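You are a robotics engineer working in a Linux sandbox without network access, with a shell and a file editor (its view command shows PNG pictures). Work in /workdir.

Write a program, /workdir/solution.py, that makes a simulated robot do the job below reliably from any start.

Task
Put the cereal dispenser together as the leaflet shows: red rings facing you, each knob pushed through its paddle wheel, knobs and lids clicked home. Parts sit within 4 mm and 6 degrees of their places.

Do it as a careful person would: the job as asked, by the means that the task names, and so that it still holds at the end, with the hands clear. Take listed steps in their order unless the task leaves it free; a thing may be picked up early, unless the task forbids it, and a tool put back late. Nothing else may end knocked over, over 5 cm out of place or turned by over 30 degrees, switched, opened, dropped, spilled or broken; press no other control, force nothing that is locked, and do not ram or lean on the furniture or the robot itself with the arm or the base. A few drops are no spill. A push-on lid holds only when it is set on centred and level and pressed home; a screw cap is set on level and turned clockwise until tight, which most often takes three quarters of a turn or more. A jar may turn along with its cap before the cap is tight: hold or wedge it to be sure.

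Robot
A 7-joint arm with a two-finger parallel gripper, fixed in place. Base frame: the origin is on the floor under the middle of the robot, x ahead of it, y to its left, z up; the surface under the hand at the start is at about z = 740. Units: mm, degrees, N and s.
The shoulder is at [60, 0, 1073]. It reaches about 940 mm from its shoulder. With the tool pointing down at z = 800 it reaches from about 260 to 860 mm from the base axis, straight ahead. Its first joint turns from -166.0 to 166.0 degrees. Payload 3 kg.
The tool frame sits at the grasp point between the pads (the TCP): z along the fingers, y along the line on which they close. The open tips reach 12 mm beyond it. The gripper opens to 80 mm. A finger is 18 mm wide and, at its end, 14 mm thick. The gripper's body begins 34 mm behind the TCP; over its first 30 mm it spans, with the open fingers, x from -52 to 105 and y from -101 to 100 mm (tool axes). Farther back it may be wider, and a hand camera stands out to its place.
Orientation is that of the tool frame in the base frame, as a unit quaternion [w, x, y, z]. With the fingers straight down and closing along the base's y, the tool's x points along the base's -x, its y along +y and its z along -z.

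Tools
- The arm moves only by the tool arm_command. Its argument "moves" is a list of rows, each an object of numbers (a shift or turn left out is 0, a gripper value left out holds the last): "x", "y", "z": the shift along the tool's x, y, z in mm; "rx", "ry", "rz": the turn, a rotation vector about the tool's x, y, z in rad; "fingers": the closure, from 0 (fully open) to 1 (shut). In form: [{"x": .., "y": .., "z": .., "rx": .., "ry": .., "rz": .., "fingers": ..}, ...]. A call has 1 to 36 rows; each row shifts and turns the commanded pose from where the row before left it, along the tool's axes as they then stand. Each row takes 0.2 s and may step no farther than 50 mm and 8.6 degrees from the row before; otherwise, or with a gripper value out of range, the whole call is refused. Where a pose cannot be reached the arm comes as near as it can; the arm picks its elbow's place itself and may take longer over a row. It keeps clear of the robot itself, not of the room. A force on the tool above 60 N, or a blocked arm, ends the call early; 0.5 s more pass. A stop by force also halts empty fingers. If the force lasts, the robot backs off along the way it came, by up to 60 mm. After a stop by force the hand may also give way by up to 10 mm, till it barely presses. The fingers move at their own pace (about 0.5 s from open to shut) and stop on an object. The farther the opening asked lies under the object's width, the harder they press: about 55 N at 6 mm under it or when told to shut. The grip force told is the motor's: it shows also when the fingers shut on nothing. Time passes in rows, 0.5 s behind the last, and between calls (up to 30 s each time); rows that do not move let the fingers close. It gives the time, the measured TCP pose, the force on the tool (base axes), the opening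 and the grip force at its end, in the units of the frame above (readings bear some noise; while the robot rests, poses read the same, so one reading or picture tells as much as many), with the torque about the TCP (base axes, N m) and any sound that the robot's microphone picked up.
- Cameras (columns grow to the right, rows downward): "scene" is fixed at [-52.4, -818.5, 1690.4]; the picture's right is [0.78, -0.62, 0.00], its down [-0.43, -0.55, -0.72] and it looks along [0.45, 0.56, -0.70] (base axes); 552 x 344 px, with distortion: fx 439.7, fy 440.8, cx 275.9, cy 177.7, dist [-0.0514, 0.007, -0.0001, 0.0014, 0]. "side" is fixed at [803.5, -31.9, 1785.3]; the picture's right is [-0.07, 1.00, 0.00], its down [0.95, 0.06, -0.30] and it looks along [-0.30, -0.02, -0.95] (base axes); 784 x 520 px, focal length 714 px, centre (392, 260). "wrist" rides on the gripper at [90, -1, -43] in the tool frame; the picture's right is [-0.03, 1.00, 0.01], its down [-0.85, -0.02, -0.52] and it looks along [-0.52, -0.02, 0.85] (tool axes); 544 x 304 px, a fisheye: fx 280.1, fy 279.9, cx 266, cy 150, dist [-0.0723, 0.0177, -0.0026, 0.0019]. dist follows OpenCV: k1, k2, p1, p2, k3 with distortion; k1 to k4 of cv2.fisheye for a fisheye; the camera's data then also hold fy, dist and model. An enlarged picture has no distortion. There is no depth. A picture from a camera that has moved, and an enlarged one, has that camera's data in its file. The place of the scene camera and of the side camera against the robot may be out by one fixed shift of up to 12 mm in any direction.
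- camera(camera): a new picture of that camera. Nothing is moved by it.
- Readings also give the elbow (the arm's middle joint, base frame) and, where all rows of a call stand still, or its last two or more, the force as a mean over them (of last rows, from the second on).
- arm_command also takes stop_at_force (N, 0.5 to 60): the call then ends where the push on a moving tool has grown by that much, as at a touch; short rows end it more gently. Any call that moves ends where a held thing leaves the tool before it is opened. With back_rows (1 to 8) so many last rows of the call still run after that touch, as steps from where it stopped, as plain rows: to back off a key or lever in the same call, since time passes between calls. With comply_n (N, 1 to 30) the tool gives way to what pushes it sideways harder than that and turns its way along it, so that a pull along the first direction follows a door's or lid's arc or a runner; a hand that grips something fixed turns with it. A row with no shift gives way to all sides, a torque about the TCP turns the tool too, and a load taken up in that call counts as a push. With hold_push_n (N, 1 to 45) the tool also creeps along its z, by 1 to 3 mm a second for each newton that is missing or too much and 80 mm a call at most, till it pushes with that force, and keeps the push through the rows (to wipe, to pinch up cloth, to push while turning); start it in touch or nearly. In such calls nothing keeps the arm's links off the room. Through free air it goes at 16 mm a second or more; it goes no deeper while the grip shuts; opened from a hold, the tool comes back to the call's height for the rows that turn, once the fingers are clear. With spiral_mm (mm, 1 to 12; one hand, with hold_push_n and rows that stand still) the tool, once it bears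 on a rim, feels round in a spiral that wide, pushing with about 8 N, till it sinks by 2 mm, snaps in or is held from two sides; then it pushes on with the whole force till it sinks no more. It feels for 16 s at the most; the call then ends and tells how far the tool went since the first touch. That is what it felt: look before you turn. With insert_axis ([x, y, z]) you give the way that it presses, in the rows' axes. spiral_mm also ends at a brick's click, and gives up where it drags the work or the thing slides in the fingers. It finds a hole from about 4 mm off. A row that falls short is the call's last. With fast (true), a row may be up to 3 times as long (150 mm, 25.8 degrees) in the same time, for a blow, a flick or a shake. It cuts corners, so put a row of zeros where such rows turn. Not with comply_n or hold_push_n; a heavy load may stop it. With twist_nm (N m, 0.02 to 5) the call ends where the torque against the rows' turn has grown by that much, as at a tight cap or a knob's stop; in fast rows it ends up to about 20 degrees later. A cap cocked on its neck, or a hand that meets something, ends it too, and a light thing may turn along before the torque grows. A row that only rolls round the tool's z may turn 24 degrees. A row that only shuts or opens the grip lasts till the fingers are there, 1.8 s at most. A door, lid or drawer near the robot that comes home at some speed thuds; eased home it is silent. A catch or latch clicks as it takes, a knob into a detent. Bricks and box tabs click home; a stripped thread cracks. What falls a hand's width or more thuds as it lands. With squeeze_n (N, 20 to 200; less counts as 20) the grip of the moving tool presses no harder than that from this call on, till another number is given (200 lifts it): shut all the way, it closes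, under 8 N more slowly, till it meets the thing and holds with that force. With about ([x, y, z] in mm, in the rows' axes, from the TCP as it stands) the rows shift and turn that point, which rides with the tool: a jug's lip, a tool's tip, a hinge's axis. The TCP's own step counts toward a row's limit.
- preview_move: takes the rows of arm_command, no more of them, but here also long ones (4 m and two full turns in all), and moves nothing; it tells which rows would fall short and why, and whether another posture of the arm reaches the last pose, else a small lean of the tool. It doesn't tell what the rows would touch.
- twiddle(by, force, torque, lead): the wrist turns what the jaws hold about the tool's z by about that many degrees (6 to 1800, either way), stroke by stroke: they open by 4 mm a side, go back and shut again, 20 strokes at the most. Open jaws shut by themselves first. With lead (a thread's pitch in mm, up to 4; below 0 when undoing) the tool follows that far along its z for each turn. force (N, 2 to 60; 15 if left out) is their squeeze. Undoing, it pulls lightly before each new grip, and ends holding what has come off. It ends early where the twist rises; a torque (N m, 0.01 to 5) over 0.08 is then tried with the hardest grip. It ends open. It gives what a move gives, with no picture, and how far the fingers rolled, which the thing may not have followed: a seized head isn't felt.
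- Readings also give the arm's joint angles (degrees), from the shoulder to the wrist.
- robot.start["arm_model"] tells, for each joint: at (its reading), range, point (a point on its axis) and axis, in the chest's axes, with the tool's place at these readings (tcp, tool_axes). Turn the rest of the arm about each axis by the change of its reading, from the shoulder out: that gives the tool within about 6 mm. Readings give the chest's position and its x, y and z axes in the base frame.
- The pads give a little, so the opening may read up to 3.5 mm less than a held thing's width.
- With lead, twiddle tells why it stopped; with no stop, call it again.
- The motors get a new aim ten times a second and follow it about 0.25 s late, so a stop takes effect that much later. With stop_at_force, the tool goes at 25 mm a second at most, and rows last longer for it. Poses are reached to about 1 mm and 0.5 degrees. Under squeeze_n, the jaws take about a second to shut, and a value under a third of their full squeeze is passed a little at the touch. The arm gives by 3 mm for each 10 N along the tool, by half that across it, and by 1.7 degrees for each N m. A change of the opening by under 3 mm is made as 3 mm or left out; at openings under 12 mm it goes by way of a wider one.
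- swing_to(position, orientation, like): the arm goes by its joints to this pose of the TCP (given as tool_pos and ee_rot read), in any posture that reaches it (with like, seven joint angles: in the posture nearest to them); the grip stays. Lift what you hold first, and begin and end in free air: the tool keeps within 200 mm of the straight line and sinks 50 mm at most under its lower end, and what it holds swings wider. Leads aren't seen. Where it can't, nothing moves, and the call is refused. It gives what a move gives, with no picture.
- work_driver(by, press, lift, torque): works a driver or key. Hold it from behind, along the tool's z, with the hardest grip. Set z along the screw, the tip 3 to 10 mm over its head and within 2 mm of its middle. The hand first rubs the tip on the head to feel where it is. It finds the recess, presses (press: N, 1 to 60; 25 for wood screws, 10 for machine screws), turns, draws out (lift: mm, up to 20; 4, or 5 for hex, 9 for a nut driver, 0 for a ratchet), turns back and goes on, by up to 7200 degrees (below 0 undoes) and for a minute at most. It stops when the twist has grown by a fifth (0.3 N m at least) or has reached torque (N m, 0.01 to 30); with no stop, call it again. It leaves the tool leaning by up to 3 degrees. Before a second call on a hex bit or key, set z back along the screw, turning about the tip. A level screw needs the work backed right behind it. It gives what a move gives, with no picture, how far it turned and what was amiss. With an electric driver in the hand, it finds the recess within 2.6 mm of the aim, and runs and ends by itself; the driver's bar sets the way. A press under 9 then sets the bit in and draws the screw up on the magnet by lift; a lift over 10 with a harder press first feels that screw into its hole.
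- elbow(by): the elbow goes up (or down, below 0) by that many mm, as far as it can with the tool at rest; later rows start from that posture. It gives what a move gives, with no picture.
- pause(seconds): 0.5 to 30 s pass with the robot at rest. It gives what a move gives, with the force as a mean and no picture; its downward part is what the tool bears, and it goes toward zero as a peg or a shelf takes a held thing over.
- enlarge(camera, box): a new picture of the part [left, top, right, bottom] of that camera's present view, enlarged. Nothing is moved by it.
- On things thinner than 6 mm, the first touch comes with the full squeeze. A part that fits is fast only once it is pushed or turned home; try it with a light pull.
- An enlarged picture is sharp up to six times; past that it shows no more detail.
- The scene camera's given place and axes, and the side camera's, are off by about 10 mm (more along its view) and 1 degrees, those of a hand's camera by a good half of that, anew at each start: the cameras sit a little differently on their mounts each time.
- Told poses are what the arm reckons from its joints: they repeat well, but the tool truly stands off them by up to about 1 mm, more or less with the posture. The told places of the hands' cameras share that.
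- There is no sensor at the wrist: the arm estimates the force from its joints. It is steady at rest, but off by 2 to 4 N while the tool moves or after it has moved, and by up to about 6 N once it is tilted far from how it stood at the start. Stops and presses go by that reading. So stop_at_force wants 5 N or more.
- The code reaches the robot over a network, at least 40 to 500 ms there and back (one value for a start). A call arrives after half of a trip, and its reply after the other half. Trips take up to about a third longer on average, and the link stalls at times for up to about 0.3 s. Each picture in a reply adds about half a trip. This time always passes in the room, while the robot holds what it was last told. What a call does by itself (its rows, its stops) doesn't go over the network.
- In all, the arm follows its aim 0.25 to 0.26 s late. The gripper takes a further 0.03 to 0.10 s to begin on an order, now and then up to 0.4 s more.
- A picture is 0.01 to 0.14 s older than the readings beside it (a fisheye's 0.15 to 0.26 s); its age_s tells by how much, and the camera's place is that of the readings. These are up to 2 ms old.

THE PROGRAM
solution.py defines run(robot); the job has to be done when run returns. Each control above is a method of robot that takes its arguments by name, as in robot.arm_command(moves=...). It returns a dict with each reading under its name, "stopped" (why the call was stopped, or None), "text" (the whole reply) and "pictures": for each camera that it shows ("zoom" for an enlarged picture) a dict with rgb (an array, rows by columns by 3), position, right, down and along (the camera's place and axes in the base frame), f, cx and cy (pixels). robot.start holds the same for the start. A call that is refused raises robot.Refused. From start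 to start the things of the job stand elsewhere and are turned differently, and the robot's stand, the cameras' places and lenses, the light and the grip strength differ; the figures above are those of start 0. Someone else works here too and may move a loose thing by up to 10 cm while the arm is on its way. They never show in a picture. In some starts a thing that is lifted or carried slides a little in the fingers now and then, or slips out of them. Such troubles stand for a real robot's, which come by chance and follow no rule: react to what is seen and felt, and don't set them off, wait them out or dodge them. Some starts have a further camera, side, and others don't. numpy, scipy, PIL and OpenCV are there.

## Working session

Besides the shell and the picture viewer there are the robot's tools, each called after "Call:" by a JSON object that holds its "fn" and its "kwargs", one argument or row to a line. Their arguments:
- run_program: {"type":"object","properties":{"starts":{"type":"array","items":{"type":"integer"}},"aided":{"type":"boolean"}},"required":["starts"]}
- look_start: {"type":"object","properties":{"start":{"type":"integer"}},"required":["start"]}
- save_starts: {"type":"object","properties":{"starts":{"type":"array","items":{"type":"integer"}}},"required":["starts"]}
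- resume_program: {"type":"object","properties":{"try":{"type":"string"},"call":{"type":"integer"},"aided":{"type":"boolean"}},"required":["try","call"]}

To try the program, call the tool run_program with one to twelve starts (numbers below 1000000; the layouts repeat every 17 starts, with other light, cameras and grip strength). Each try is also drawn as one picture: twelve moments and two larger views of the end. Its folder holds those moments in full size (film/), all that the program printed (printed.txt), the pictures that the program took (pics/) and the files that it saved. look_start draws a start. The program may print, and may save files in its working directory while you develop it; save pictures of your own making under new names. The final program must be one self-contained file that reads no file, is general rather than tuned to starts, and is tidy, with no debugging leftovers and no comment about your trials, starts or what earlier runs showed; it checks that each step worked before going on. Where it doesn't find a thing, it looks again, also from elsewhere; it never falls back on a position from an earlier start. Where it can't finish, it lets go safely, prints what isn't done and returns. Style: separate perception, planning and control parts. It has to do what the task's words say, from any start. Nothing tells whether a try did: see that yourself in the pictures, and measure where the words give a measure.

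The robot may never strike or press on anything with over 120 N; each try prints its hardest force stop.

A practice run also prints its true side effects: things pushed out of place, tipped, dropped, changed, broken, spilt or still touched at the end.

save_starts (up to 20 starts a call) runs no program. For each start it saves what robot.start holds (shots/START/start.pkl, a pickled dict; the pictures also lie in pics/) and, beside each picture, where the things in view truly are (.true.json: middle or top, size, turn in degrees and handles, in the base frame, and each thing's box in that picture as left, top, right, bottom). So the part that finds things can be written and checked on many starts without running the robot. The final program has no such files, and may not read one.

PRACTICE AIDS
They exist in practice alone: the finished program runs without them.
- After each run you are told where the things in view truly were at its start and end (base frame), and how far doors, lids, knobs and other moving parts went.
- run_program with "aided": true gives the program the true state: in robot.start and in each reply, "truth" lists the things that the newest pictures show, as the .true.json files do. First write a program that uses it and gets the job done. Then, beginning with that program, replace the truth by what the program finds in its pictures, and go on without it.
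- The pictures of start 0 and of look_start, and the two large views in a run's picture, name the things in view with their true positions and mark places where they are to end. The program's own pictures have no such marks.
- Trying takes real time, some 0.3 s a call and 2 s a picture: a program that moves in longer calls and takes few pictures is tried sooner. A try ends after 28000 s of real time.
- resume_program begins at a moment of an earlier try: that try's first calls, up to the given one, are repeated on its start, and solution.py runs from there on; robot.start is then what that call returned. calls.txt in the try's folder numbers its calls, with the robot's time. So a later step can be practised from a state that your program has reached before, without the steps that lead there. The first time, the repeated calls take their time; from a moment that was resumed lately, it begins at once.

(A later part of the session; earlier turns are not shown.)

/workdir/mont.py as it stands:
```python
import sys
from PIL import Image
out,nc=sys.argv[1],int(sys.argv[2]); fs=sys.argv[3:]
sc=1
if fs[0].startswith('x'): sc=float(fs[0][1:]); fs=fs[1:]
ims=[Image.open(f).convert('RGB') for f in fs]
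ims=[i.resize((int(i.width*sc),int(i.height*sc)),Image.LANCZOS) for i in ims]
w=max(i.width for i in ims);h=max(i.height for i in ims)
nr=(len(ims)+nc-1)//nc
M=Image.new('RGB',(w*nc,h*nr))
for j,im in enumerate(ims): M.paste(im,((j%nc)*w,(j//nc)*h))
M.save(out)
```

```bash
cd /workdir && cat src/c_parts.py && cat src/g_vision.py
```

```text
# ======================================================================================================
# The parts, at the kit's nominal size. In each part's frame z is up and x points to the dispenser's back.
# ======================================================================================================

ALONG_X = turn("y", 90)
RING = shift(-28, 0, 47) @ turn("y", -90)
BRIGHT, DARK, PALE, RED, BLUE = (0.33, 0.33, 0.33), (-0.33, -0.33, -0.33), (0, -2.2, 3), (1, -1, 0), (-1, 0, 1)


def stand_shape():
    shape = Shape().loft(pillow(77.5, 125, 0, 16, 5.5)).loft(slab(50, 96, 103, 115, 8.3), shift(18.6))
    shape.loft(slab(10, 44.5, 16, 103, 2.5), shift(56.5), creases=False)
    for side in (-1, 1):
        shape.loft(pillow(55, 4, 14, 25, 2), shift(-10.5, side * 105.5))
        shape.mark(oblong(18.45, 18.45, 115), shift(2.55, side * 56))
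    return shape


def tray_shape():
    """Its walls mirror the table, so only the rim counts."""
    shape = Shape().loft(slab(55, 100, 0, 17.5, 4.5)).without_edges()
    return shape.mark(oblong(54.6, 99.6, 17.5, 4)).mark(oblong(52.8, 97.8, 17.5, 2))


def chute_shape():
    shape = Shape().loft(squares((28, 20), (28, 60))).mark(oblong(23.9, 23.9, 60))
    return shape.loft(squares((16, 0), (18, 2), (18, 20)), creases=False)


def wheel_shape():
    """Its paddles stand at any angle, so only the end discs count."""
    shape = Shape().loft(circles((21, -20), (21, 20)), ALONG_X).without_edges()
    for end in (ALONG_X, inv(ALONG_X)):
        shape.loft(circles((22.45, 20), (22.45, 23)), end).mark(circle(6.4, 23), end)
    return shape


def knob_shape():
    shaft = circles((6, 10.7), (6, 19.1), (3.95, 19.1), (3.95, 65.9), (1.9, 69.5))
    return Shape().loft(pillow(10.75, 20.75, -7.8, 7.8, 3.75)).loft(shaft, ALONG_X)


def hopper_shape():
    profile = squares((32.2, 0), (32.2, 7.5), (26.5, 7.5), (26.5, 38.5), (42.8, 58), (42.8, 135.4))
    return Shape().loft(profile, creases=False)


def lid_shape():
    plate = [oblong(half, half, z, 2) for half, z in ((44, 8), (44, 11.8), (41.9, 14))]
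    shape = Shape().loft(plate, creases=False).loft(squares((37, 0), (39.5, 2.5), (39.5, 8)), creases=False)
    return shape.loft(circles((11.2, 14), (11.2, 32), (10.6, 33.4), (9.2, 34)), creases=False)


def finger_shape():
    """The pad and the tip of the finger on the tool's +y side, with the gripping face at y = 0."""
    return Shape().loft(slab(8, 5, -5.8, 9.5), shift(-0.2, 4.9))


def finger_places(opening):
    return [turn("z", yaw) @ shift(y=opening / 2) for yaw in (0, 180)]


@dataclass(eq=False)
class Lie:
    """A way in which a part rests, and how it then looks from above."""
    place: np.ndarray  # the part's pose in a level frame on the table
    symmetry: int  # it looks the same after this turn about the vertical
    plan_height: float = 0  # the height over the table at which it shows its plan; a clear part shows none
    plan: list = ()  # rectangles: middle along x, half sizes, and 1, or -1 for the opposite tint
    steady: bool = True  # whether it can be put on the bare table that way


@dataclass(eq=False)
class Kind:
    name: str
    count: int
    shape: Shape
    boxes: list  # lowest and highest corner of each box that the part fills
    spins: list  # the turns after which its shape is the same
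    tint: tuple  # weights of red, green and blue in which it stands out from the table; None for a mirror
    lies: list  # first the one in which it is laid out, then those into which it may fall
    clear: float = 0.45  # the least support of a fit that is believed
    host: "Kind" = None  # what it is fitted to
    seat: tuple = (0, 0, 0)  # its origin in the host's frame, on the left side

    def __post_init__(self):
        self.bulk = np.concatenate([lattice(low, high, 20) for low, high in self.boxes])


def spins(about_z=360, about_x=360):
    return [turn("x", roll) @ turn("z", yaw) for roll in range(0, 360, about_x) for yaw in range(0, 360, about_z)]


ON_SIDE, UPSIDE_DOWN = turn("y", 90), turn("y", 180)
STAND = Kind("stand", 1, stand_shape(),
             [((-78, -125, 0), (78, 125, 16)), ((46, -45, 16), (67, 45, 103)), ((-32, -96, 103), (69, 96, 115)),
              ((-66, -110, 16), (45, -101, 25)), ((-66, 101, 16), (45, 110, 25))],
             spins(), BLUE, [Lie(shift(), 360, 9, [(0, 77, 124, 1)])], clear=0.25)
TRAY = Kind("crumb tray", 1, tray_shape(), [((-55, -100, 0), (55, 100, 18))],
            spins(180), None, [Lie(shift(), 180, 16, [(0, 54, 99, 1)])], clear=0.25, host=STAND, seat=(-10, 0, 16))
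CHUTE = Kind("chute", 2, chute_shape(), [((-28, -28, 20), (28, 28, 60)), ((-18, -18, 0), (18, 18, 20))],
             spins(90), BRIGHT,
             [Lie(shift(), 90, 60, [(0, 28.5, 28.5, 1), (0, 23.5, 23.5, -1)]),
              Lie(shift(-35, 0, 14.8) @ turn("y", 61), 360, 48, [(0, 31, 28, 1), (17, 12, 24, -1)], steady=False),
              Lie(shift(-40, 0, 28) @ ON_SIDE, 360, 50, [(0, 20, 28, 1), (-30, 10, 18, 1)]),
              Lie(shift(z=60) @ UPSIDE_DOWN, 90, 40, [(0, 28.5, 28.5, 1)])],
             host=STAND, seat=(2.55, 56, 95))
WHEEL = Kind("paddle wheel", 2, wheel_shape(), [((-23, -22, -15), (23, 22, 15)), ((-23, -15, -22), (23, 15, 22))],
             spins(180, 30), RED,
             [Lie(shift(z=30), 180, 33, [(0, 24, 23, 1)], steady=False),
              Lie(shift(z=22.45), 180, 25, [(0, 24, 23, 1)], steady=False),
              Lie(shift(z=23) @ ON_SIDE, 90, 38, [(0, 22, 22, 1)])],
             host=CHUTE, seat=(0, 0, 47))
KNOB = Kind("wing knob", 2, knob_shape(), [((-11, -21, -8), (11, 21, 8)), ((11, -5, -5), (70, 5, 5))],
            spins(about_x=180), DARK, [Lie(shift(z=7.8), 360, 8, [(0, 11.5, 21.5, 1), (41, 29, 4, -1)])],
            host=CHUTE, seat=(-47.1, 0, 47))
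HOPPER = Kind("hopper", 2, hopper_shape(), [((-43, -43, 45), (43, 43, 135)), ((-32, -32, 0), (32, 32, 45))],
              spins(90), PALE,
              [Lie(shift(), 90), Lie(shift(-96, 0, 42.8) @ ON_SIDE, 360), Lie(shift(z=135.4) @ UPSIDE_DOWN, 90)],
              clear=0.35, host=CHUTE, seat=(0, 0, 52.5))
LID = Kind("lid", 2, lid_shape(), [((-44, -44, 0), (44, 44, 14)), ((-11, -11, 14), (11, 11, 34))],
           spins(90), DARK,
           [Lie(shift(), 90, 10, [(0, 44, 44, 1)]),
            Lie(shift(z=33.9) @ turn("y", 211.7), 360, 28, [(-5, 38.5, 44, 1)], steady=False),
            Lie(shift(z=34) @ UPSIDE_DOWN, 90, 25, [(0, 44, 44, 1)], steady=False)],
           host=HOPPER, seat=(0, 0, 127.4))
KINDS = (STAND, TRAY, CHUTE, WHEEL, KNOB, HOPPER, LID)  # in the leaflet's order

FINGER = finger_shape()
FINGER_BULK = Shape().loft([oblong(half_x, half_y, z) + (0, y, 0) for half_x, half_y, y, z in
                            ((12, 12, 16, -40), (11, 11, 16, -22), (10, 8.5, 8, -6), (10, 8, 7.5, 11))])


@dataclass(eq=False)
class Part:
    kind: Kind
    pose: np.ndarray
    side: int = None  # once it belongs to the dispenser: 1 on the left, -1 on the right, 0 in the middle


class Scene:
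    """What is known of the work: the table's height, the kit's size and where its parts are."""

    def __init__(self):
        self.table = 740.0
        self.scale = 1.0
        self.parts = []
        self.wall = shift(y=2000)  # a frame on the table's left end, with y pointing into the wall there
        self.spread = np.zeros((1, 3))  # the lines that bound the robot and the kit as it was laid out
        self.spots = []  # level frames on the bare table where parts have lain
        self.held = None
        self.in_hand = None  # the held part's pose in the tool's frame

    def sized(self, matrix):
        return matrix @ np.diag([self.scale] * 3 + [1])

    def bulk(self, kind, place):
        return carry(self.sized(place), kind.bulk)

    def of_kind(self, kind, sides=(None, -1, 0, 1)):
        return [part for part in self.parts if part.kind is kind and part.side in sides]

    def middle(self, part):
        return self.bulk(part.kind, part.pose).mean(0)

    def top(self, part):
        return self.bulk(part.kind, part.pose)[:, 2].max()

    def lie_of(self, part):
        """The lie that the part is nearest to, and the level frame of that lie."""
        frames = [(lie, part.pose @ spin @ inv(pose(self.scale * lie.place[:3, 3], lie.place[:3, :3])))
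                  for lie, spin in product(part.kind.lies, part.kind.spins)]
        return min(frames, key=lambda entry: round(lean(entry[1])))

    def laid(self, lie, spot, yaw):
        """The pose of a part that lies at the spot, on the table or on the stand's foot."""
        low = np.array([[*spot[:2], self.table + 8]])
        on_foot = any(self.distance_to(stand, low)[0] == 0 for stand in self.of_kind(STAND))
        floor = upright((*spot[:2], self.table + 17 * self.scale * on_foot), yaw)
        return floor @ pose(self.scale * lie.place[:3, 3], lie.place[:3, :3])

    def let_fall(self, part):
        """Lowers the part onto what is under it."""
        points = self.bulk(part.kind, part.pose)
        falls = np.linspace(0, points[:, 2].min() - self.table, 100)
        fall = next((fall for fall in falls if self.distance(points - fall * UP, part).min() == 0), falls[-1])
        part.pose = shift(z=-fall) @ part.pose

    def may_hold(self, kind, points):
        """Where a missing part of that kind can be: near the kit, and not in a loose part or in its like."""
        flat = np.reshape(points, (-1, 3))
        free = [self.distance_to(part, flat) > 8 for part in self.parts
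                if part.side is None or part.kind is kind and kind.count > 1]
        return np.all([self.overhang(flat) < 150, self.wall_gap(flat) > 0, *free], axis=0).reshape(points.shape[:-1])

    def can_be(self, part):
        """Whether a loose part's pose is possible: not sunk into the table, nor into the stand unless it goes there."""
        middle = self.middle(part)
        core = middle + 0.8 * (self.bulk(part.kind, part.pose) - middle)
        return (carry(self.sized(part.pose), part.kind.shape.triangles)[..., 2].min() > self.table - 6
                and (part.kind.host is STAND or self.distance_to(self.of_kind(STAND)[0], core).min() > 0))

    def missing(self):
        return [kind for kind in KINDS if len(self.of_kind(kind)) < kind.count]

    def host(self, kind, side):
        return self.of_kind(kind.host, (0, side))[0]

    def seat(self, kind, side):
        return self.host(kind, side).pose @ pose(self.scale * np.multiply(kind.seat, (1, side, 1)))

    def group(self, part):
        """The parts that move as one with it: the stand takes along what is fitted to it."""
        return [other for other in self.parts if other.side is not None] if part.kind is STAND else [part]

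    def move(self, part, place):
        change = place @ inv(part.pose)
        for member in self.group(part):
            member.pose = change @ member.pose

    def wall_gap(self, points):
        return -carry(inv(self.wall), points)[..., 1]

    def note_layout(self):
        for part in self.parts:
            stands_on_table = lean(part.pose) < 1 and part.pose[2, 3] < self.table + 11
            if stands_on_table and part.side is None and part.kind is not WHEEL:
                for spot in (part.pose @ shift(y=y) for y in ((0, -55, 55) if part.kind is TRAY else (0,))):
                    if self.off_spots(spot) > 30:
                        self.spots.append(spot)
        self.bound([circle(150, 0), *(spot[None, :3, 3] for spot in self.spots),
                    *(self.bulk(part.kind, part.pose) for part in self.parts)])

    def off_spots(self, place):
        return min((norm(spot[:2, 3] - place[:2, 3]) for spot in self.spots), default=np.inf)

    def bound(self, clouds):
        self.spread = ConvexHull(np.concatenate(clouds)[:, :2]).equations

    def overhang(self, points):
        """How far the points reach out beyond the kit, to where the leaflet and other things stand."""
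        return (points[:, :2] @ self.spread[:, :2].T + self.spread[:, 2]).max(1)

    def in_the_way(self, part, camera):
        """The shapes that may hide the part from the camera, each with its pose in the camera's frame."""
        eye, middle = camera[:3, 3], self.middle(part)
        line = np.linspace(eye, middle, 12)
        reach = self.scale * np.ptp(part.kind.bulk, axis=0).max()
        return [(other.kind.shape, self.sized(inv(camera) @ other.pose)) for other in self.parts
                if other is not part and self.distance_to(other, line).min() < reach]

    def distance_to(self, part, points):
        local = carry(inv(part.pose), points)
        boxes = self.scale * np.array(part.kind.boxes)
        return np.min([norm(local - np.clip(local, low, high), axis=1) for low, high in boxes], axis=0)

    def room_for(self, part, place):
        """How far the part, at that pose, would be from the others and from the wall."""
        points = self.bulk(part.kind, place)
        return min(self.distance(points, part).min(), self.wall_gap(points).min())

    def distance(self, points, but=None):
        """Each point's distance from the nearest part."""
        distances = [self.distance_to(part, points) for part in self.parts if part is not but]
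        return np.min([np.full(len(points), np.inf), *distances], axis=0)


# How far a fit may move a part: along x, y, z and about x, y, z.
ROUGH = (6, 6, 0, 0, 0, 6)
LEANING = (5, 5, 6, 7, 7, 5)
FINE = (2, 2, 0.7, 0, 0, 2)
SEATED = (2, 2, 3, 2, 2, 2)
GRIPPED = (3, 0.6, 3, 0.7, 4, 0.7)  # in the tool's frame: a part slides and swivels between the pads
TWIRLED = (3, 0.6, 3, 2, 4, 6)  # a lid also spins about its round handle


class Vision:
    """Takes pictures with the wrist camera and lays the parts' shapes on them."""

    def __init__(self, robot, arm, scene):
        self.robot, self.arm, self.scene = robot, arm, scene
        self.whole = Picture(robot.start["pictures"]["wrist"])
        self.told_mount = inv(arm.pose) @ self.whole.told
        self.mount = self.told_mount  # the camera's pose in the tool's frame

    def snap(self, points=None, mask_fingers=True):
        """A whole picture, or one that is enlarged about some points."""
        self.arm.rest()
        if points is None:
            picture = Picture(self.robot.camera(camera="wrist")["pictures"]["wrist"])
        else:
            box = self.whole.box_about(carry(inv(self.arm.pose @ self.mount), points))
            picture = Picture(self.robot.enlarge(camera="wrist", box=box)["pictures"]["zoom"], self.whole)
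        picture.tool = picture.told @ inv(self.told_mount)
        picture.fingers = finger_places(self.arm.opening)
        for place in picture.fingers if mask_fingers else []:
            picture.cover(FINGER_BULK, inv(self.mount) @ place)
        return picture

    def snap_part(self, part, wider=1.0):
        self.arm.rest()
        if self.scene.held:
            self.scene.held.pose = self.arm.pose @ self.scene.in_hand
        middle = self.scene.middle(part)
        return self.snap(middle + wider * (self.scene.bulk(part.kind, part.pose) - middle))

    def snap_fingers(self):
        tips = [carry(self.arm.pose @ place, FINGER.triangles[:, 0]) for place in finger_places(self.arm.opening)]
        return self.snap(np.concatenate(tips), mask_fingers=False)

    def views(self, pictures):
        return [(picture, picture.tool @ self.mount) for picture in pictures]

    def calibrate(self, stand, pictures, of_fingers):
        """Finds the camera's place on the hand together with the stand's pose, its front, and the kit's size."""
        def improve(state, pictures, of_fingers, share):
            _, place, scale, mount = state

            def of_stand(tool, values):
                return inv(tool @ mount @ nudge(values[5:])) @ place @ upright(values[:3], values[3]) @ np.diag(
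                    [scale + values[4]] * 3 + [1])

            def of_finger(finger, values):
                return inv(mount @ nudge(values[5:])) @ finger

            sights = [Sight(picture, STAND.shape, partial(of_stand, picture.tool), []) for picture in pictures]
            sights += [Sight(picture, FINGER, partial(of_finger, finger), [])
                       for picture in of_fingers for finger in picture.fingers]
            values, support = fit(sights, share * np.array([6, 6, 5, 2, 0.04, 4, 4, 5, 0.5, 0.5, 0.5]))
            return support, place @ upright(values[:3], values[3]), scale + values[4], mount @ nudge(values[5:])

        close = [picture for picture in pictures if picture.whole]
        states = [(0, stand.pose @ turn("z", yaw), self.scene.scale, self.mount) for yaw in (0, 180)]
        for _ in range(3):
            states = [improve(state, close, [], 1.0) for state in states]
        state = max(states, key=itemgetter(0))
        for fingers in ([], of_fingers):
            state = improve(state, pictures, fingers, 0.4)
        if state[0] > STAND.clear:
            _, stand.pose, self.scene.scale, self.mount = state
            self.scene.table = stand.pose[2, 3]
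        return state[0] > STAND.clear

    def measure(self, part, pictures, spread, frame=None):
        """The support and the pose of the best fit near the part's pose; the spread is meant in the frame."""
        frame = pose(self.scene.middle(part)) if frame is None else frame

        def place(seen_frame, member, values):
            return seen_frame @ nudge(values) @ self.scene.sized(inv(frame) @ member.pose)

        sights = [Sight(picture, member.kind.shape, partial(place, inv(camera) @ frame, member),
                        self.scene.in_the_way(member, camera))
                  for (picture, camera), member in product(self.views(pictures), self.scene.group(part))]
        values, support = fit(sights, spread)
        return support, frame @ nudge(values) @ inv(frame) @ part.pose

    def track(self, part, spread):
        """Looks at a part and corrects its pose. Tells whether it is there."""
        support, found = self.measure(part, [self.snap_part(part)], spread)
        if support > part.kind.clear:
            self.scene.move(part, found)
        return support > part.kind.clear

    def track_held(self):
        """Looks how the held part sits in the fingers, between which it may have slid. Tells whether it saw that."""
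        def merit(support, place):  # the pads leave no play across them
            return support - 0.25 * max(0, abs((inv(picture.tool) @ place @ inv(scene.in_hand))[1, 3]) - 0.7)

        scene, part = self.scene, self.scene.held
        picture, fits, spread = self.snap_part(part), [], TWIRLED if part.kind is LID else GRIPPED
        support, found = self.measure(part, [picture], np.multiply(GRIPPED, (0.3, 1, 0.3, 1, 0.2, 1)), picture.tool)
        for slide, swivel in product((0, 5, 10, 15), (0, -9, 9)):
            part.pose = shift(z=-slide) @ picture.tool @ turn("y", swivel) @ scene.in_hand
            fits.append(self.measure(part, [picture], spread, picture.tool))
        part.pose = max(fits, key=itemgetter(0))[1]
        slid = self.measure(part, [picture], spread, picture.tool)
        sunk = picture.tool[2, 3] - (slid[1] @ inv(found) @ picture.tool)[2, 3] > 2
        if merit(*slid) > merit(support, found) + (0.08 if sunk else 0.22) or support <= part.kind.clear:
            support, found = slid
        if support > part.kind.clear:
            scene.in_hand = inv(picture.tool) @ found
        part.pose = picture.tool @ scene.in_hand
        return support > part.kind.clear

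    def track_stand(self, stand):
        """Finds the stand again, with what is fitted to it, even if it was pushed aside. Tells whether it did."""
        whole, before, fits = self.snap(), stand.pose, []
        for _, place in [(0, before), *plan_matches(self.views([whole]), STAND, STAND.lies[0], self.scene, 3)]:
            yaw = heading(before) + wrap(heading(place) - heading(before), 180)
            place = upright((*place[:2, 3], self.scene.table), yaw)
            for _ in range(2):
                self.scene.move(stand, place)
                support, place = self.measure(stand, [whole], ROUGH)
            fits.append((support - min(0.06, sum(gap(before, place)) / 200), place))
        self.scene.move(stand, max(fits, key=itemgetter(0))[1])
        if self.track(stand, (2, 2, 0, 0, 0, 1)):
            return True
        self.scene.move(stand, before)
        return False

    def is_seated(self, part):
        """Looks whether the part sits where it is meant to. Its distance from the camera is the least certain."""
        picture = self.snap_part(part)
        support, found = self.measure(part, [picture], SEATED)
        middle = self.scene.middle(part)
        offset = carry(found @ inv(part.pose), middle) - middle
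        view = unit(middle - (picture.tool @ self.mount)[:3, 3])
        distance, angle = norm(offset - 0.5 * (offset @ view) * view), gap(found, part.pose)[1]
        return support > part.kind.clear and distance < 3.5 and angle < 4.5

    def candidates(self, kind, pictures, fallen):
        """Things on the table that may be parts of that kind, as laid out or also fallen; the likeliest first."""
        scene, rated, distinct = self.scene, [], []
        for weight, place in guesses(self.views(pictures), kind, scene, fallen):
            support, place = self.measure(Part(kind, place), pictures, ROUGH)
            rated.append((weight * support * scene.can_be(Part(kind, place)), Part(kind, place)))
        for _, part in sorted(rated, key=itemgetter(0), reverse=True):
            middle = scene.middle(part)
            if scene.may_hold(kind, middle) and all(norm(middle - scene.middle(other)) > 20 for other in distinct):
                distinct.append(part)
        return distinct

    def identify(self, part, pictures):
        """Finds how a loose part lies, level or leaning on something. Tells whether it is such a part at all."""
        scene, kind, views, fits = self.scene, part.kind, self.views(pictures), []
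        matches = outline_matches(views, kind, kind.lies, scene, scene.middle(part))[:4]
        for guess, doubt in [(part.pose, 0.04), *((match, 0) for match in matches)]:
            part.pose = guess
            for spread, handicap in ((ROUGH, doubt), (FINE, doubt), (LEANING, 0.1), (LEANING, 0.1)):
                support, part.pose = self.measure(part, pictures, spread)
                possible = scene.can_be(part) and not (kind is LID and self.lacks_handle(part, views))
                fits.append((support * possible - handicap, part.pose))
        support, part.pose = max(fits, key=itemgetter(0))
        return support > kind.clear and (not kind.tint or any(
            picture.stands_out(kind.shape, scene.sized(inv(camera) @ part.pose), kind.tint) > 0.17
            for picture, camera in views))

    def lacks_handle(self, lid, views):
        """Whether the lid's pose has its shiny handle on top although no view shows it there."""
        spots = carry(self.scene.sized(lid.pose), [circle(6, 34), circle(34, 14)])
        tones = (np.median(picture.tones(picture.project(carry(inv(camera), spots)), 0.7) @ BRIGHT, axis=1)
                 for picture, camera in views)
        return lean(lid.pose) < 90 and all(handle - plate < 0.22 for handle, plate in tones)

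    def face_ring(self, chute, pictures):
        """Turns the chute's frame so that its front is the side with the red ring, or the only side not seen bare."""
        possible = {0, 90, 180, 270}
        for picture, yaw in ((picture, yaw) for picture in pictures for yaw in range(0, 360, 90)):
            face = inv(picture.tool @ self.mount) @ self.scene.sized(chute.pose @ turn("z", yaw)) @ RING
            points = carry(face, [circle(8, 0), circle(8, 0) + (-17, 17, 0)])
            if unit(face[:3, 2]) @ unit(face[:3, 3]) < -0.12 and picture.shows(points).all():
                ring, wall = np.median(picture.tones(picture.project(points), 0.7) @ RED, axis=1)
                if ring - wall > 0.2:
                    possible = {yaw}
                    break
                possible.discard(yaw)
        if len(possible) == 1:
            chute.pose = chute.pose @ turn("z", *possible)
        return len(possible) == 1
```

```bash
cd /workdir && cat dev/tail.py && cat dev/sum.sh && ls runs/052_start121 | head -20
```

```text
# ---- development logging (not part of the final program)
import pickle, time, traceback, sys
np.set_printoptions(precision=1, suppress=True, linewidth=200)
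_L=[]; _PICS=[]; _JOB=[None]
def _log(*a): _L.append(' '.join(str(x) for x in a))
def _where():
    f=sys._getframe(2); n=[]
    while f:
        if isinstance(f.f_locals.get('self'),(Job,Handler)) and f.f_code.co_name not in('assemble','go','expect','<listcomp>','<genexpr>','_inst'): n.append(f.f_code.co_name)
        f=f.f_back
    return '/'.join(n[:2][::-1])
class _Robot:
    def __init__(s,r): s.r=r; s.start=r.start; s.Refused=r.Refused; s.n=0; s.q=None; s.truth=None
    def __getattr__(s,name):
        def call(**k):
            try: r=getattr(s.r,name)(**k); s.n+=1
            except s.Refused as e:
                _log('!! REFUSED',name,{a:np.round(b,2) for a,b in k.items() if a!='moves'},e,'from',s.q); raise
            s.q=r.get('joint angles',s.q)
            if r.get('pictures'): s.truth=r.get('truth')
            if name=='preview_move' and 'short' in r['text']: _log('   preview',r['text'][:150])
            if 'tool_pos' in r:
                extra=[l for l in r['text'].split('\n') if l and not l.startswith(('time','tool_pos','ee_rot','contact_f','torque','width','finger_f','joint','elbow','chest','mean','stops so'))]
                if name!='pause' or extra or norm(r['contact_force'])>5:
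                    _log(f"  {s.n} t{r['time']:.0f} {_where()} {name[:5]}",' '.join(f'{a[:4]}{b:.0f}' for a,b in k.items() if a not in('moves','position','orientation','like','seconds','insert_axis')),r['tool_pos'],'F',r['contact_force'],'w',r['width'],(f'q3={s.q[2]:.0f}' if abs(s.q[2])>15 else ''),' | '.join(e[:75] for e in extra))
            return r
        return call
_measure=Vision.measure
def _m(self,part,pictures,spread,frame=None):
    sup,found=_measure(self,part,pictures,spread,frame)
    if len(pictures)<=2 and not (sys._getframe(1).f_code.co_name=='track_held' and (spread is GRIPPED or spread is TWIRLED) and len(sys._getframe(1).f_locals['fits'])<12) and sys._getframe(1).f_code.co_name not in('track_stand','identify','candidates'):
      for p in pictures:
        cam=p.tool@self.mount; im=p.rgb[...,::-1].copy()
        for P,col in ((part.pose,(0,0,255)),(found,(0,255,255))):
            pl=self.scene.sized(inv(cam)@P); pts,_=Sight(p,part.kind.shape,None,self.scene.in_the_way(part,cam)).visible(pl,8*norm(pl[:3,3])/p.focal)
            for u in p.project(carry(pl,pts)): cv2.circle(im,tuple(np.rint(u*16).astype(int).tolist()),12,col,-1,cv2.LINE_AA,4)
        i=len(_PICS); fr=part.pose if frame is None else frame
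        cv2.putText(im,f'{i} {part.kind.name} {sup:.2f}',(5,20),0,.7,(0,255,255),2); cv2.imwrite(f'o{i:03d}.jpg',im)
        sc=self.scene
        _PICS.append(dict(data={k:v for k,v in p.data.items() if k!='rgb'},png=cv2.imencode('.png',p.rgb)[1],tool=p.tool,fingers=p.fingers,mount=self.mount,kind=part.kind.name,pose=part.pose,found=found,spread=spread,frame=frame,sup=sup,where=_where(),scale=sc.scale,table=sc.table,others=[(o.kind.name,o.pose,o.side) for o in sc.parts if o is not part],truth=self.robot.truth,held=part is sc.held))
      _log(f'    o{i} {part.kind.name}{"*" if part is sc.held else ""} sup {sup:.2f}',step_between(fr,found@inv(p.tool@sc.in_hand if part is sc.held else part.pose)@fr),'at',found[:3,3],f'{heading(found):.1f}')
    return sup,found
Vision.measure=_m
_identify=Vision.identify
def _id(self,part,pictures):
    before=part.pose; ok=_identify(self,part,pictures); lie,fr=self.scene.lie_of(part)
    if pictures: self.measure(part,pictures,(.01,.01,0,0,0,0)); _PICS[-1]['before']=before
    _log('   id',part.kind.name,ok,'lie',part.kind.lies.index(lie),f'lean {lean(fr):.0f} floor {fr[2,3]-self.scene.table:.0f}'); return ok
Vision.identify=_id
_install=Job.install
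def _inst(self,kind,side):
    _log('==',kind.name,side)
    return _install(self,kind,side)
Job.install=_inst
_te=table_end
def table_end(v,m):
    F=_te(v,m); _log('wall',round(heading(F),1),'robot',round(-inv(F)[1,3])); return F
_init=Setback.__init__
def _si(self,*a):
    _init(self,*a); _log('!! SETBACK',_where(),a[0])
    global PATIENCE
    if sum('not found' in l for l in _L)>=2: PATIENCE=0
Setback.__init__=_si
_run=run
def run(robot):
    t=time.process_time()
    robot=_Robot(robot)
    try: _run(robot)
    except Exception: _log(traceback.format_exc()); print(traceback.format_exc()[-90:])
    finally:
        _log('cpu',time.process_time()-t); open('log.txt','w').write('\n'.join(_L)+'\n')
        w=robot.start['pictures']['wrist']; pickle.dump(dict(pics=_PICS,whole=w),open('fits.pkl','wb'))
#!/bin/bash
# sum.sh RUNPREFIX
for d in /workdir/runs/$1*; do echo "-- $(basename $d) snaps $(grep -c 'heard: snap' $d/log.txt) thuds $(grep -c 'thud' $d/log.txt) last: $(grep '^==' $d/log.txt | tail -1) $(grep '^cpu' $d/log.txt | cut -c1-7)"; grep -n '^!!\|Error' $d/log.txt | sed 's/!! SETBACK //' | cut -c1-110 | head -${2:-6}; done
calls.txt
film
film.png
fits.pkl
log.txt
o000.jpg
o001.jpg
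o002.jpg
o003.jpg
o004.jpg
o005.jpg
o006.jpg
o007.jpg
o008.jpg
o009.jpg
o010.jpg
o011.jpg
o012.jpg
o013.jpg
o014.jpg
```

```bash
cd /workdir && grep -n '^==\|^!!' runs/052_start121/log.txt | head -20; awk '/^== paddle wheel/{c++} c>=1' runs/052_start121/log.txt | cut -c1-190 | grep -v 'travel\|swing' | head -80
```

```text
71:== crumb tray 0
99:== chute -1
127:== chute 1
135:!! SETBACK pick/sight the chute is not where it was
200:== chute 1
230:== paddle wheel -1
265:== paddle wheel 1
309:!! SETBACK install the paddle wheel is not in its place
445:!! SETBACK take_stock/find_parts not found: paddle wheel
571:!! SETBACK take_stock/find_parts not found: paddle wheel
== paddle wheel -1
  326 t589 fetch/pick arm_c  [516.9, 302.1, 976.4] F [-0.2, 0.6, -1.8] w 79.9  
    o65 paddle wheel sup 0.77 [-0.6  0.2 -0.2  0.   0.   0.1] at [429.1 429.1 768.9] 13.7
  332 t599 fetch/pick arm_c  [410.7, 423.7, 855.2] F [0.4, 0.5, 0.5] w 59.2  
  333 t602 pick/creep arm_c stop8 [409.7, 423.7, 810.6] F [-0.1, 0.3, 1.6] w 59.2  
    o66 paddle wheel sup 0.77 [-0.3  0.1  0.1  0.   0.  -0.1] at [428.8 429.  768.9] 13.6
  336 t607 fetch/pick arm_c stop8 [409.7, 423.6, 769.9] F [-0.5, 0.2, 1.0] w 59.2  
  337 t609 fetch/pick arm_c  [409.5, 423.4, 769.4] F [-1.4, 0.5, 1.3] w 46.9  
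  338 t611 pick/back_off arm_c  [409.0, 424.0, 814.4] F [0.5, 0.7, -1.3] w 46.9  
    o67 chute sup 0.69 [ 0.1  0.1  0.2  0.   0.  -0.2] at [532.6 183.1 838.2] 7.4
    o68 paddle wheel* sup 0.78 [-0.1  0.1 -0.7  0.1 -0.4 -0.8] at [533.2 182.6 984.2] 8.4
    o69 paddle wheel* sup 0.80 [ 0.   0.1 -0.8  0.2 -0.6 -0.8] at [533.  182.6 984.4] 8.5
  344 t619 lower/creep arm_c stop8 [512.9, 180.4, 964.4] F [0.7, 0.6, 0.8] w 46.9  
  345 t621 hold_at/creep arm_c stop8 [513.7, 179.7, 933.3] F [-0.2, -0.7, -0.1] w 46.9  
    o70 paddle wheel* sup 0.78 [ 0.1 -0.  -0.  -0.   0.2 -0.1] at [533.3 182.2 933. ] 7.5
    o71 paddle wheel* sup 0.78 [-0.  -0.   0.   0.1  0.3 -0.1] at [533.4 182.2 932.9] 7.5
  348 t624 hold_at/creep arm_c stop8 [513.6, 179.7, 933.4] F [-0.3, -0.6, -0.1] w 46.9  
  349 t625 lower/set_in arm_c  [512.8, 180.6, 932.0] F [-0.2, -1.2, 0.0] w 46.9  
  350 t627 lower/set_in arm_c stop12 comp3 [512.9, 180.7, 914.7] F [0.2, 0.3, -0.9] w 46.9  
  351 t628 install/fit_wheel arm_c  [513.0, 180.6, 915.9] F [0.8, 0.3, -2.4] w 46.9  
  352 t629 fit_wheel/release arm_c  [513.0, 180.6, 915.9] F [0.8, 0.2, -2.0] w 58.8  
  353 t631 fit_wheel/back_off arm_c  [512.9, 180.5, 956.1] F [0.5, 0.9, -1.7] w 58.8  
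  354 t632 install/fit_wheel arm_c  [512.9, 180.4, 955.9] F [0.6, 0.9, -1.6] w 34.0  
  358 t642 install/fit_wheel arm_c stop8 [533.0, 183.4, 923.2] F [0.1, 0.0, 3.9] w 34.0  
  359 t644 install/back_off arm_c  [533.1, 182.4, 962.1] F [-0.2, -0.3, -1.1] w 34.0  
  361 t646 install arm_c  [533.4, 182.6, 1006.9] F [0.3, 1.2, -1.6] w 79.9  
    o72 paddle wheel sup 0.78 [ 1.3 -0.4 -0.6 -0.  -0.1  0. ] at [533.9 182.8 888. ] 7.4
== paddle wheel 1
  364 t649 fetch/pick arm_c  [533.4, 182.6, 1006.9] F [0.2, 1.1, -1.6] w 79.9  
    o73 paddle wheel sup 0.78 [-0.8 -1.  -0.   0.   0.   0.2] at [409.1 511.2 768.8] 13.8
  371 t661 fetch/pick arm_c  [390.0, 507.2, 855.2] F [-0.3, 0.4, -0.6] w 58.8  
  372 t664 pick/creep arm_c stop8 [389.6, 506.0, 809.9] F [0.6, 0.0, 0.6] w 58.8  
    o74 paddle wheel sup 0.75 [-0.4  0.1  0.1  0.   0.  -0. ] at [408.7 511.2 768.9] 13.7
  375 t669 fetch/pick arm_c stop8 [389.7, 506.3, 770.7] F [0.5, 1.4, -0.7] w 58.8  
  376 t671 fetch/pick arm_c  [389.6, 506.3, 770.9] F [0.6, 1.3, -0.8] w 46.9  
  377 t672 pick/back_off arm_c  [389.6, 506.1, 815.7] F [0.1, -0.3, -1.8] w 46.9  
    o75 chute sup 0.74 [ 0.3 -0.2  0.2  0.   0.  -0.2] at [517.  301.8 838.3] 7.4
    o76 paddle wheel* sup 0.74 [-0.   0.   0.   0.  -0.3 -0.4] at [517.5 301.5 983.6] 8.2
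    o77 paddle wheel* sup 0.75 [ 0.1  0.1 -0.   0.  -0.5 -0.4] at [517.4 301.5 983.7] 8.2
  384 t681 lower/creep arm_c stop8 [497.5, 299.0, 964.7] F [1.5, 1.6, 0.6] w 46.9  
  385 t683 hold_at/creep arm_c stop8 [498.0, 299.3, 935.4] F [0.3, 0.6, 0.4] w 46.9  
    o78 paddle wheel* sup 0.76 [ 0.1  0.  -0.   0.   0.1 -0. ] at [517.7 301.5 933.3] 7.2
    o79 paddle wheel* sup 0.76 [ 0.   0.   0.   0.1  0.1 -0.1] at [517.7 301.5 933.2] 7.2
  388 t687 hold_at/creep arm_c stop8 [498.1, 299.3, 935.3] F [0.3, 0.5, 0.4] w 46.9  
  389 t688 lower/set_in arm_c  [497.7, 299.7, 933.0] F [0.5, 0.8, 0.3] w 46.9  
  390 t690 lower/set_in arm_c stop12 comp3 [498.6, 299.3, 921.0] F [-0.1, -0.2, 9.3] w 46.9  
  391 t698 lower/set_in arm_c hold12 spir4 [498.0, 297.1, 914.1] F [0.9, 1.7, -0.2] w 46.9  the tool went since the first touch: [-0.6, -2.2, -6.8] | stopped in row 4: it sank and bears agai
  392 t699 install/fit_wheel arm_c  [497.9, 297.2, 914.8] F [1.3, 1.7, -0.8] w 46.9  
  393 t700 fit_wheel/release arm_c  [497.9, 297.2, 914.8] F [1.2, 1.7, -0.5] w 58.8  
  394 t701 fit_wheel/back_off arm_c  [497.0, 296.7, 954.4] F [0.4, 2.0, -1.4] w 58.8  
  395 t702 install/fit_wheel arm_c  [497.1, 296.8, 954.6] F [0.4, 2.0, -1.3] w 33.7  
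  399 t712 install/fit_wheel arm_c stop8 [518.4, 301.5, 935.6] F [0.5, 1.5, 0.3] w 33.7  stopped in row 13: the force on the tool changed by as much as was asked; t
  400 t713 install/back_off arm_c  [517.8, 301.1, 975.3] F [0.1, 0.2, -2.1] w 33.7  
  402 t716 install arm_c  [519.0, 301.1, 1020.8] F [0.9, 1.2, 0.4] w 79.9  
    o80 paddle wheel sup 0.14 [-2.6 -0.1 -2.7  0.  -0.2  0.4] at [514.5 301.3 886. ] 7.8
    o81 paddle wheel sup 0.20 [ 3.1 -4.1  3.8  0.1 -2.4 -0.4] at [520.6 298.1 892.4] 6.9
    o82 paddle wheel sup 0.17 [ 1.9 -0.6  0.5 -0.  -0.2  1.4] at [519.  301.4 889.1] 8.8
    o83 paddle wheel sup 0.22 [ 3.7  2.7  3.  -0.1 -3.  -0.9] at [520.3 304.9 891.7] 6.5
!! SETBACK install the paddle wheel is not in its place
  414 t734 empty_hand/back_off arm_c  [502.2, 288.4, 1097.1] F [-1.1, 1.3, -0.4] w 79.9  
  415 t735 empty_hand arm_c  [502.2, 288.4, 1097.2] F [-1.0, 1.4, -0.3] w 79.9  
  416 t736 take_stock/find_stand_again arm_c  [502.2, 288.4, 1097.2] F [-1.1, 1.4, -0.3] w 79.9  
    o84 stand sup 0.49 [0.  0.5 0.  0.  0.  0.1] at [521.7 241.6 736.5] 8.0
    o86 hopper sup 0.59 [-0.  0.  0.  0.  0. -0.] at [528.2 497.8 736.5] -2.2
   id hopper True lie 0 lean 0 floor 0
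    o88 hopper sup 0.63 [-0. -0.  0.  0.  0.  0.] at [554.6 625.6 736.5] 8.2
   id hopper True lie 0 lean 0 floor 0
    o90 paddle wheel sup 0.63 [-0.  0.  0.  0.  0.  0.] at [539.2 313.4 786.8] 109.7
   id paddle wheel True lie 0 lean 0 floor 18
    o92 paddle wheel sup 0.23 [-0.  0.  0.  0.  0.  0.] at [519.5 334.8 786.7] 103.9
   id paddle wheel False lie 0 lean 0 floor 18
    o94 lid sup 0.60 [-0.  0.  0.  0.  0. -0.] at [568.4  31.6 737. ] -1.1
   id lid True lie 0 lean 0 floor 1
    o96 lid sup 0.70 [-0.  0.  0.  0.  0. -0.] at [ 523.7 -145.1  736.8] 67.2
   id lid True lie 0 lean 0 floor 0
    o98 wing knob sup 0.61 [-0. -0.  0.  0.  0. -0.] at [377.9 -64.7 746.1] 5.4
   id wing knob True lie 0 lean 0 floor 1
    o100 wing knob sup 0.60 [0. 0. 0. 0. 0. 0.] at [394.   11.9 745.5] 55.2
   id wing knob True lie 0 lean 0 floor 1
  473 t836 find_parts/survey arm_c  [373.0, -3.6, 999.6] F [-2.1, 3.1, -0.7] w 13.6  
```

```bash
cd /workdir && python mont.py /tmp/m.png 3 x0.55 runs/052_start121/o079.jpg runs/052_start121/o080.jpg runs/052_start121/o081.jpg runs/052_start121/o083.jpg runs/052_start121/o089.jpg runs/052_start121/o090.jpg; sed -n '/^  399 /p' runs/052_start121/log.txt; grep -n '^399\|^ *399' runs/052_start121/calls.txt | cut -c1-300
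```

```text
  399 t712 install/fit_wheel arm_c stop8 [518.4, 301.5, 935.6] F [0.5, 1.5, 0.3] w 33.7  stopped in row 13: the force on the tool changed by as much as was asked; t
399:399 712.0 s arm_command
```

View /tmp/m.png

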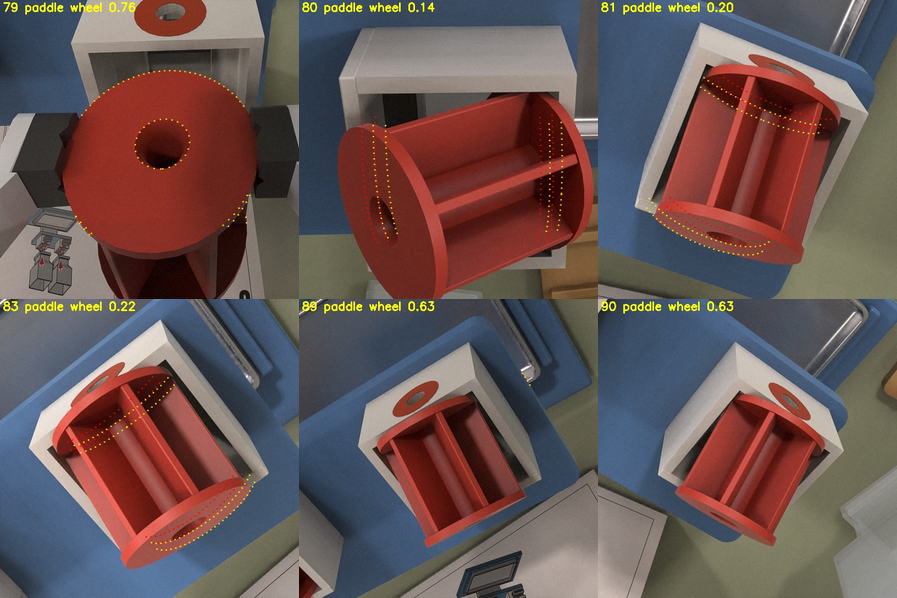

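```bash
cd /workdir && for d in runs/03[1-9]* runs/04* runs/05*; do [ -f $d/log.txt ] && awk -v n=$(basename $d) '/^== /{k=$0} /set_in arm_c hold12/{print n, k, "|", prev; print "      ", $0} {prev=$0}' $d/log.txt; done | sed 's/lower.set_in arm_c//; s/the tool went since the first touch//' | cut -c1-170 | head -60; for d in runs/03[1-9]* runs/04* runs/05*; do cat $d/log.txt 2>/dev/null; done | grep '^== ' | sed 's/ -\?[01]$//' | sort | uniq -c
```

```text
033_start38 == paddle wheel -1 |   234 t419  stop12 comp3 [710.3, 21.5, 943.6] F [0.4, -1.0, 3.3] w 44.4 stopped in row 8: the force on the tool changed by as much as was
         235 t430  hold12 spir4 [710.6, 19.6, 912.3] F [-0.8, 1.1, 0.6] w 44.4 : [-0.5, -1.9, -31.2] | stopped in row 4: it sank and bears again, or is held from two side
033_start41 == hopper 1 |   584 t845  stop12 comp3 [769.7, 200.4, 1044.5] F [1.5, 0.5, 1.7] w 3.1 stopped in row 6: the force on the tool changed by as much as was asked;
         585 t854  hold12 spir4 [766.4, 202.5, 1035.0] F [1.6, -0.6, 0.4] w 3.1 : [-3.0, 2.0, -9.5] | stopped in row 4: it sank and bears again, or is held from two sides
033_start46 == hopper 1 |   376 t624  stop12 comp3 [655.0, 110.0, 1012.3] F [0.8, 0.3, -2.7] w 3.0 stopped in row 8: the force on the tool changed by as much as was asked
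         377 t642  hold12 spir4 [652.3, 113.7, 1005.8] F [3.4, -3.3, 5.9] w 3.0 : [-2.8, 3.4, -0.6]
036_start108 == paddle wheel 1 |   270 t456  stop12 comp3 [715.0, 46.3, 920.8] F [0.2, -0.7, 0.1] w 42.8  stopped in row 9: the force on the tool changed by as much as wa
         271 t468  hold12 spir4 [711.3, 47.3, 892.1] F [1.4, -1.4, 1.0] w 42.8  : [-4.7, 1.0, -28.3] | stopped in row 4: it sank and bears again, or is held from two side
036_start109 == hopper 1 |   374 t667  stop12 comp3 [752.8, 204.7, 1043.1] F [2.4, 1.5, -2.0] w 3.3  stopped in row 8: the force on the tool changed by as much as was ask
         375 t679  hold12 spir4 [753.9, 201.0, 1033.6] F [1.8, 1.1, -1.1] w 3.3  : [1.2, -4.0, -9.3] | stopped in row 4: it sank and bears again, or is held from two side
036_start110 == hopper 1 |   425 t762  stop12 comp3 [534.6, 334.0, 1031.1] F [2.2, 0.2, -3.6] w 3.2  stopped in row 8: the force on the tool changed by as much as was ask
         426 t780  hold12 spir4 [533.5, 334.2, 1024.3] F [0.8, -0.9, 2.8] w 3.2  : [-0.7, 0.0, -0.5]
036_start115 == paddle wheel -1 |   615 t1263  stop12 comp3 [594.2, 23.3, 940.7] F [-0.9, -0.2, 0.7] w 46.2  stopped in row 7: the force on the tool changed by as much as
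         616 t1272  hold12 spir4 [590.8, 23.6, 907.0] F [0.4, 0.5, 0.5] w 46.2  : [-4.3, 0.5, -33.6] | stopped in row 4: it sank and bears again, or is held from two side
036_start117 == paddle wheel 1 |   318 t516  stop12 comp3 [519.2, 174.8, 935.8] F [-0.2, 0.3, 0.3] w 42.6  stopped in row 7: the force on the tool changed by as much as w
         319 t526  hold12 spir4 [515.8, 173.7, 930.6] F [0.9, 2.0, -0.3] w 42.6  : [-4.5, -1.2, -5.1] | stopped in row 4: it sank and bears again, or is held from two sid
036_start118 == chute 1 |   258 t468  stop12 comp3 [576.8, -62.0, 918.7] F [-0.8, -0.5, 0.1] w 60.4  stopped in row 6: the force on the tool changed by as much as was ask
         259 t473  hold12 spir4 [574.4, -60.3, 897.5] F [-0.3, -1.0, -0.1] w 60.4  : [-2.8, 1.7, -21.4] | stopped in row 4: it sank and bears again, or is held from two s
039_start117 == paddle wheel 1 |   326 t502  stop12 comp3 [519.8, 176.3, 935.0] F [0.3, 1.8, -0.2] w 42.6  stopped in row 8: the force on the tool changed by as much as w
         327 t519  hold12 spir4 [521.2, 176.7, 935.2] F [-1.0, 0.2, 7.8] w 42.6  : [0.7, 0.3, 0.1]
051_start119 == lid -1 |   152 t1626  stop12 comp3 [594.4, -162.1, 1052.2] F [1.3, -0.7, 2.0] w 21.8  stopped in row 7: the force on the tool changed by as much as was as
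         153 t1632  hold12 spir4 [597.5, -160.8, 1044.8] F [0.7, -0.9, 1.8] w 21.8  : [3.0, 1.1, -7.4] | heard: snap | stopped in row 4: it sank and bears again, or is he
052_start121 == paddle wheel 1 |   390 t690  stop12 comp3 [498.6, 299.3, 921.0] F [-0.1, -0.2, 9.3] w 46.9  
         391 t698  hold12 spir4 [498.0, 297.1, 914.1] F [0.9, 1.7, -0.2] w 46.9  : [-0.6, -2.2, -6.8] | stopped in row 4: it sank and bears again, or is held from two sid
052_start137 == hopper -1 |   364 t516  stop12 comp3 [729.3, 22.7, 998.2] F [0.2, 0.2, -1.1] w 2.7  stopped in row 7: the force on the tool changed by as much as was aske
         365 t533  hold12 spir4 [729.9, 23.9, 992.4] F [-3.5, -1.1, 6.5] w 2.7  : [0.8, 1.2, -0.3]
052_start137 == hopper 1 |   396 t575  stop12 comp3 [679.6, 200.6, 1002.4] F [-0.4, -0.6, -1.8] w 2.7  stopped in row 7: the force on the tool changed by as much as was a
         397 t592  hold12 spir4 [675.3, 198.9, 997.5] F [1.2, 0.6, 6.6] w 2.7  : [-4.4, -1.8, -0.3]
    106 == chute
     64 == crumb tray
    121 == hopper
    116 == lid
    108 == paddle wheel
    117 == wing knob
```

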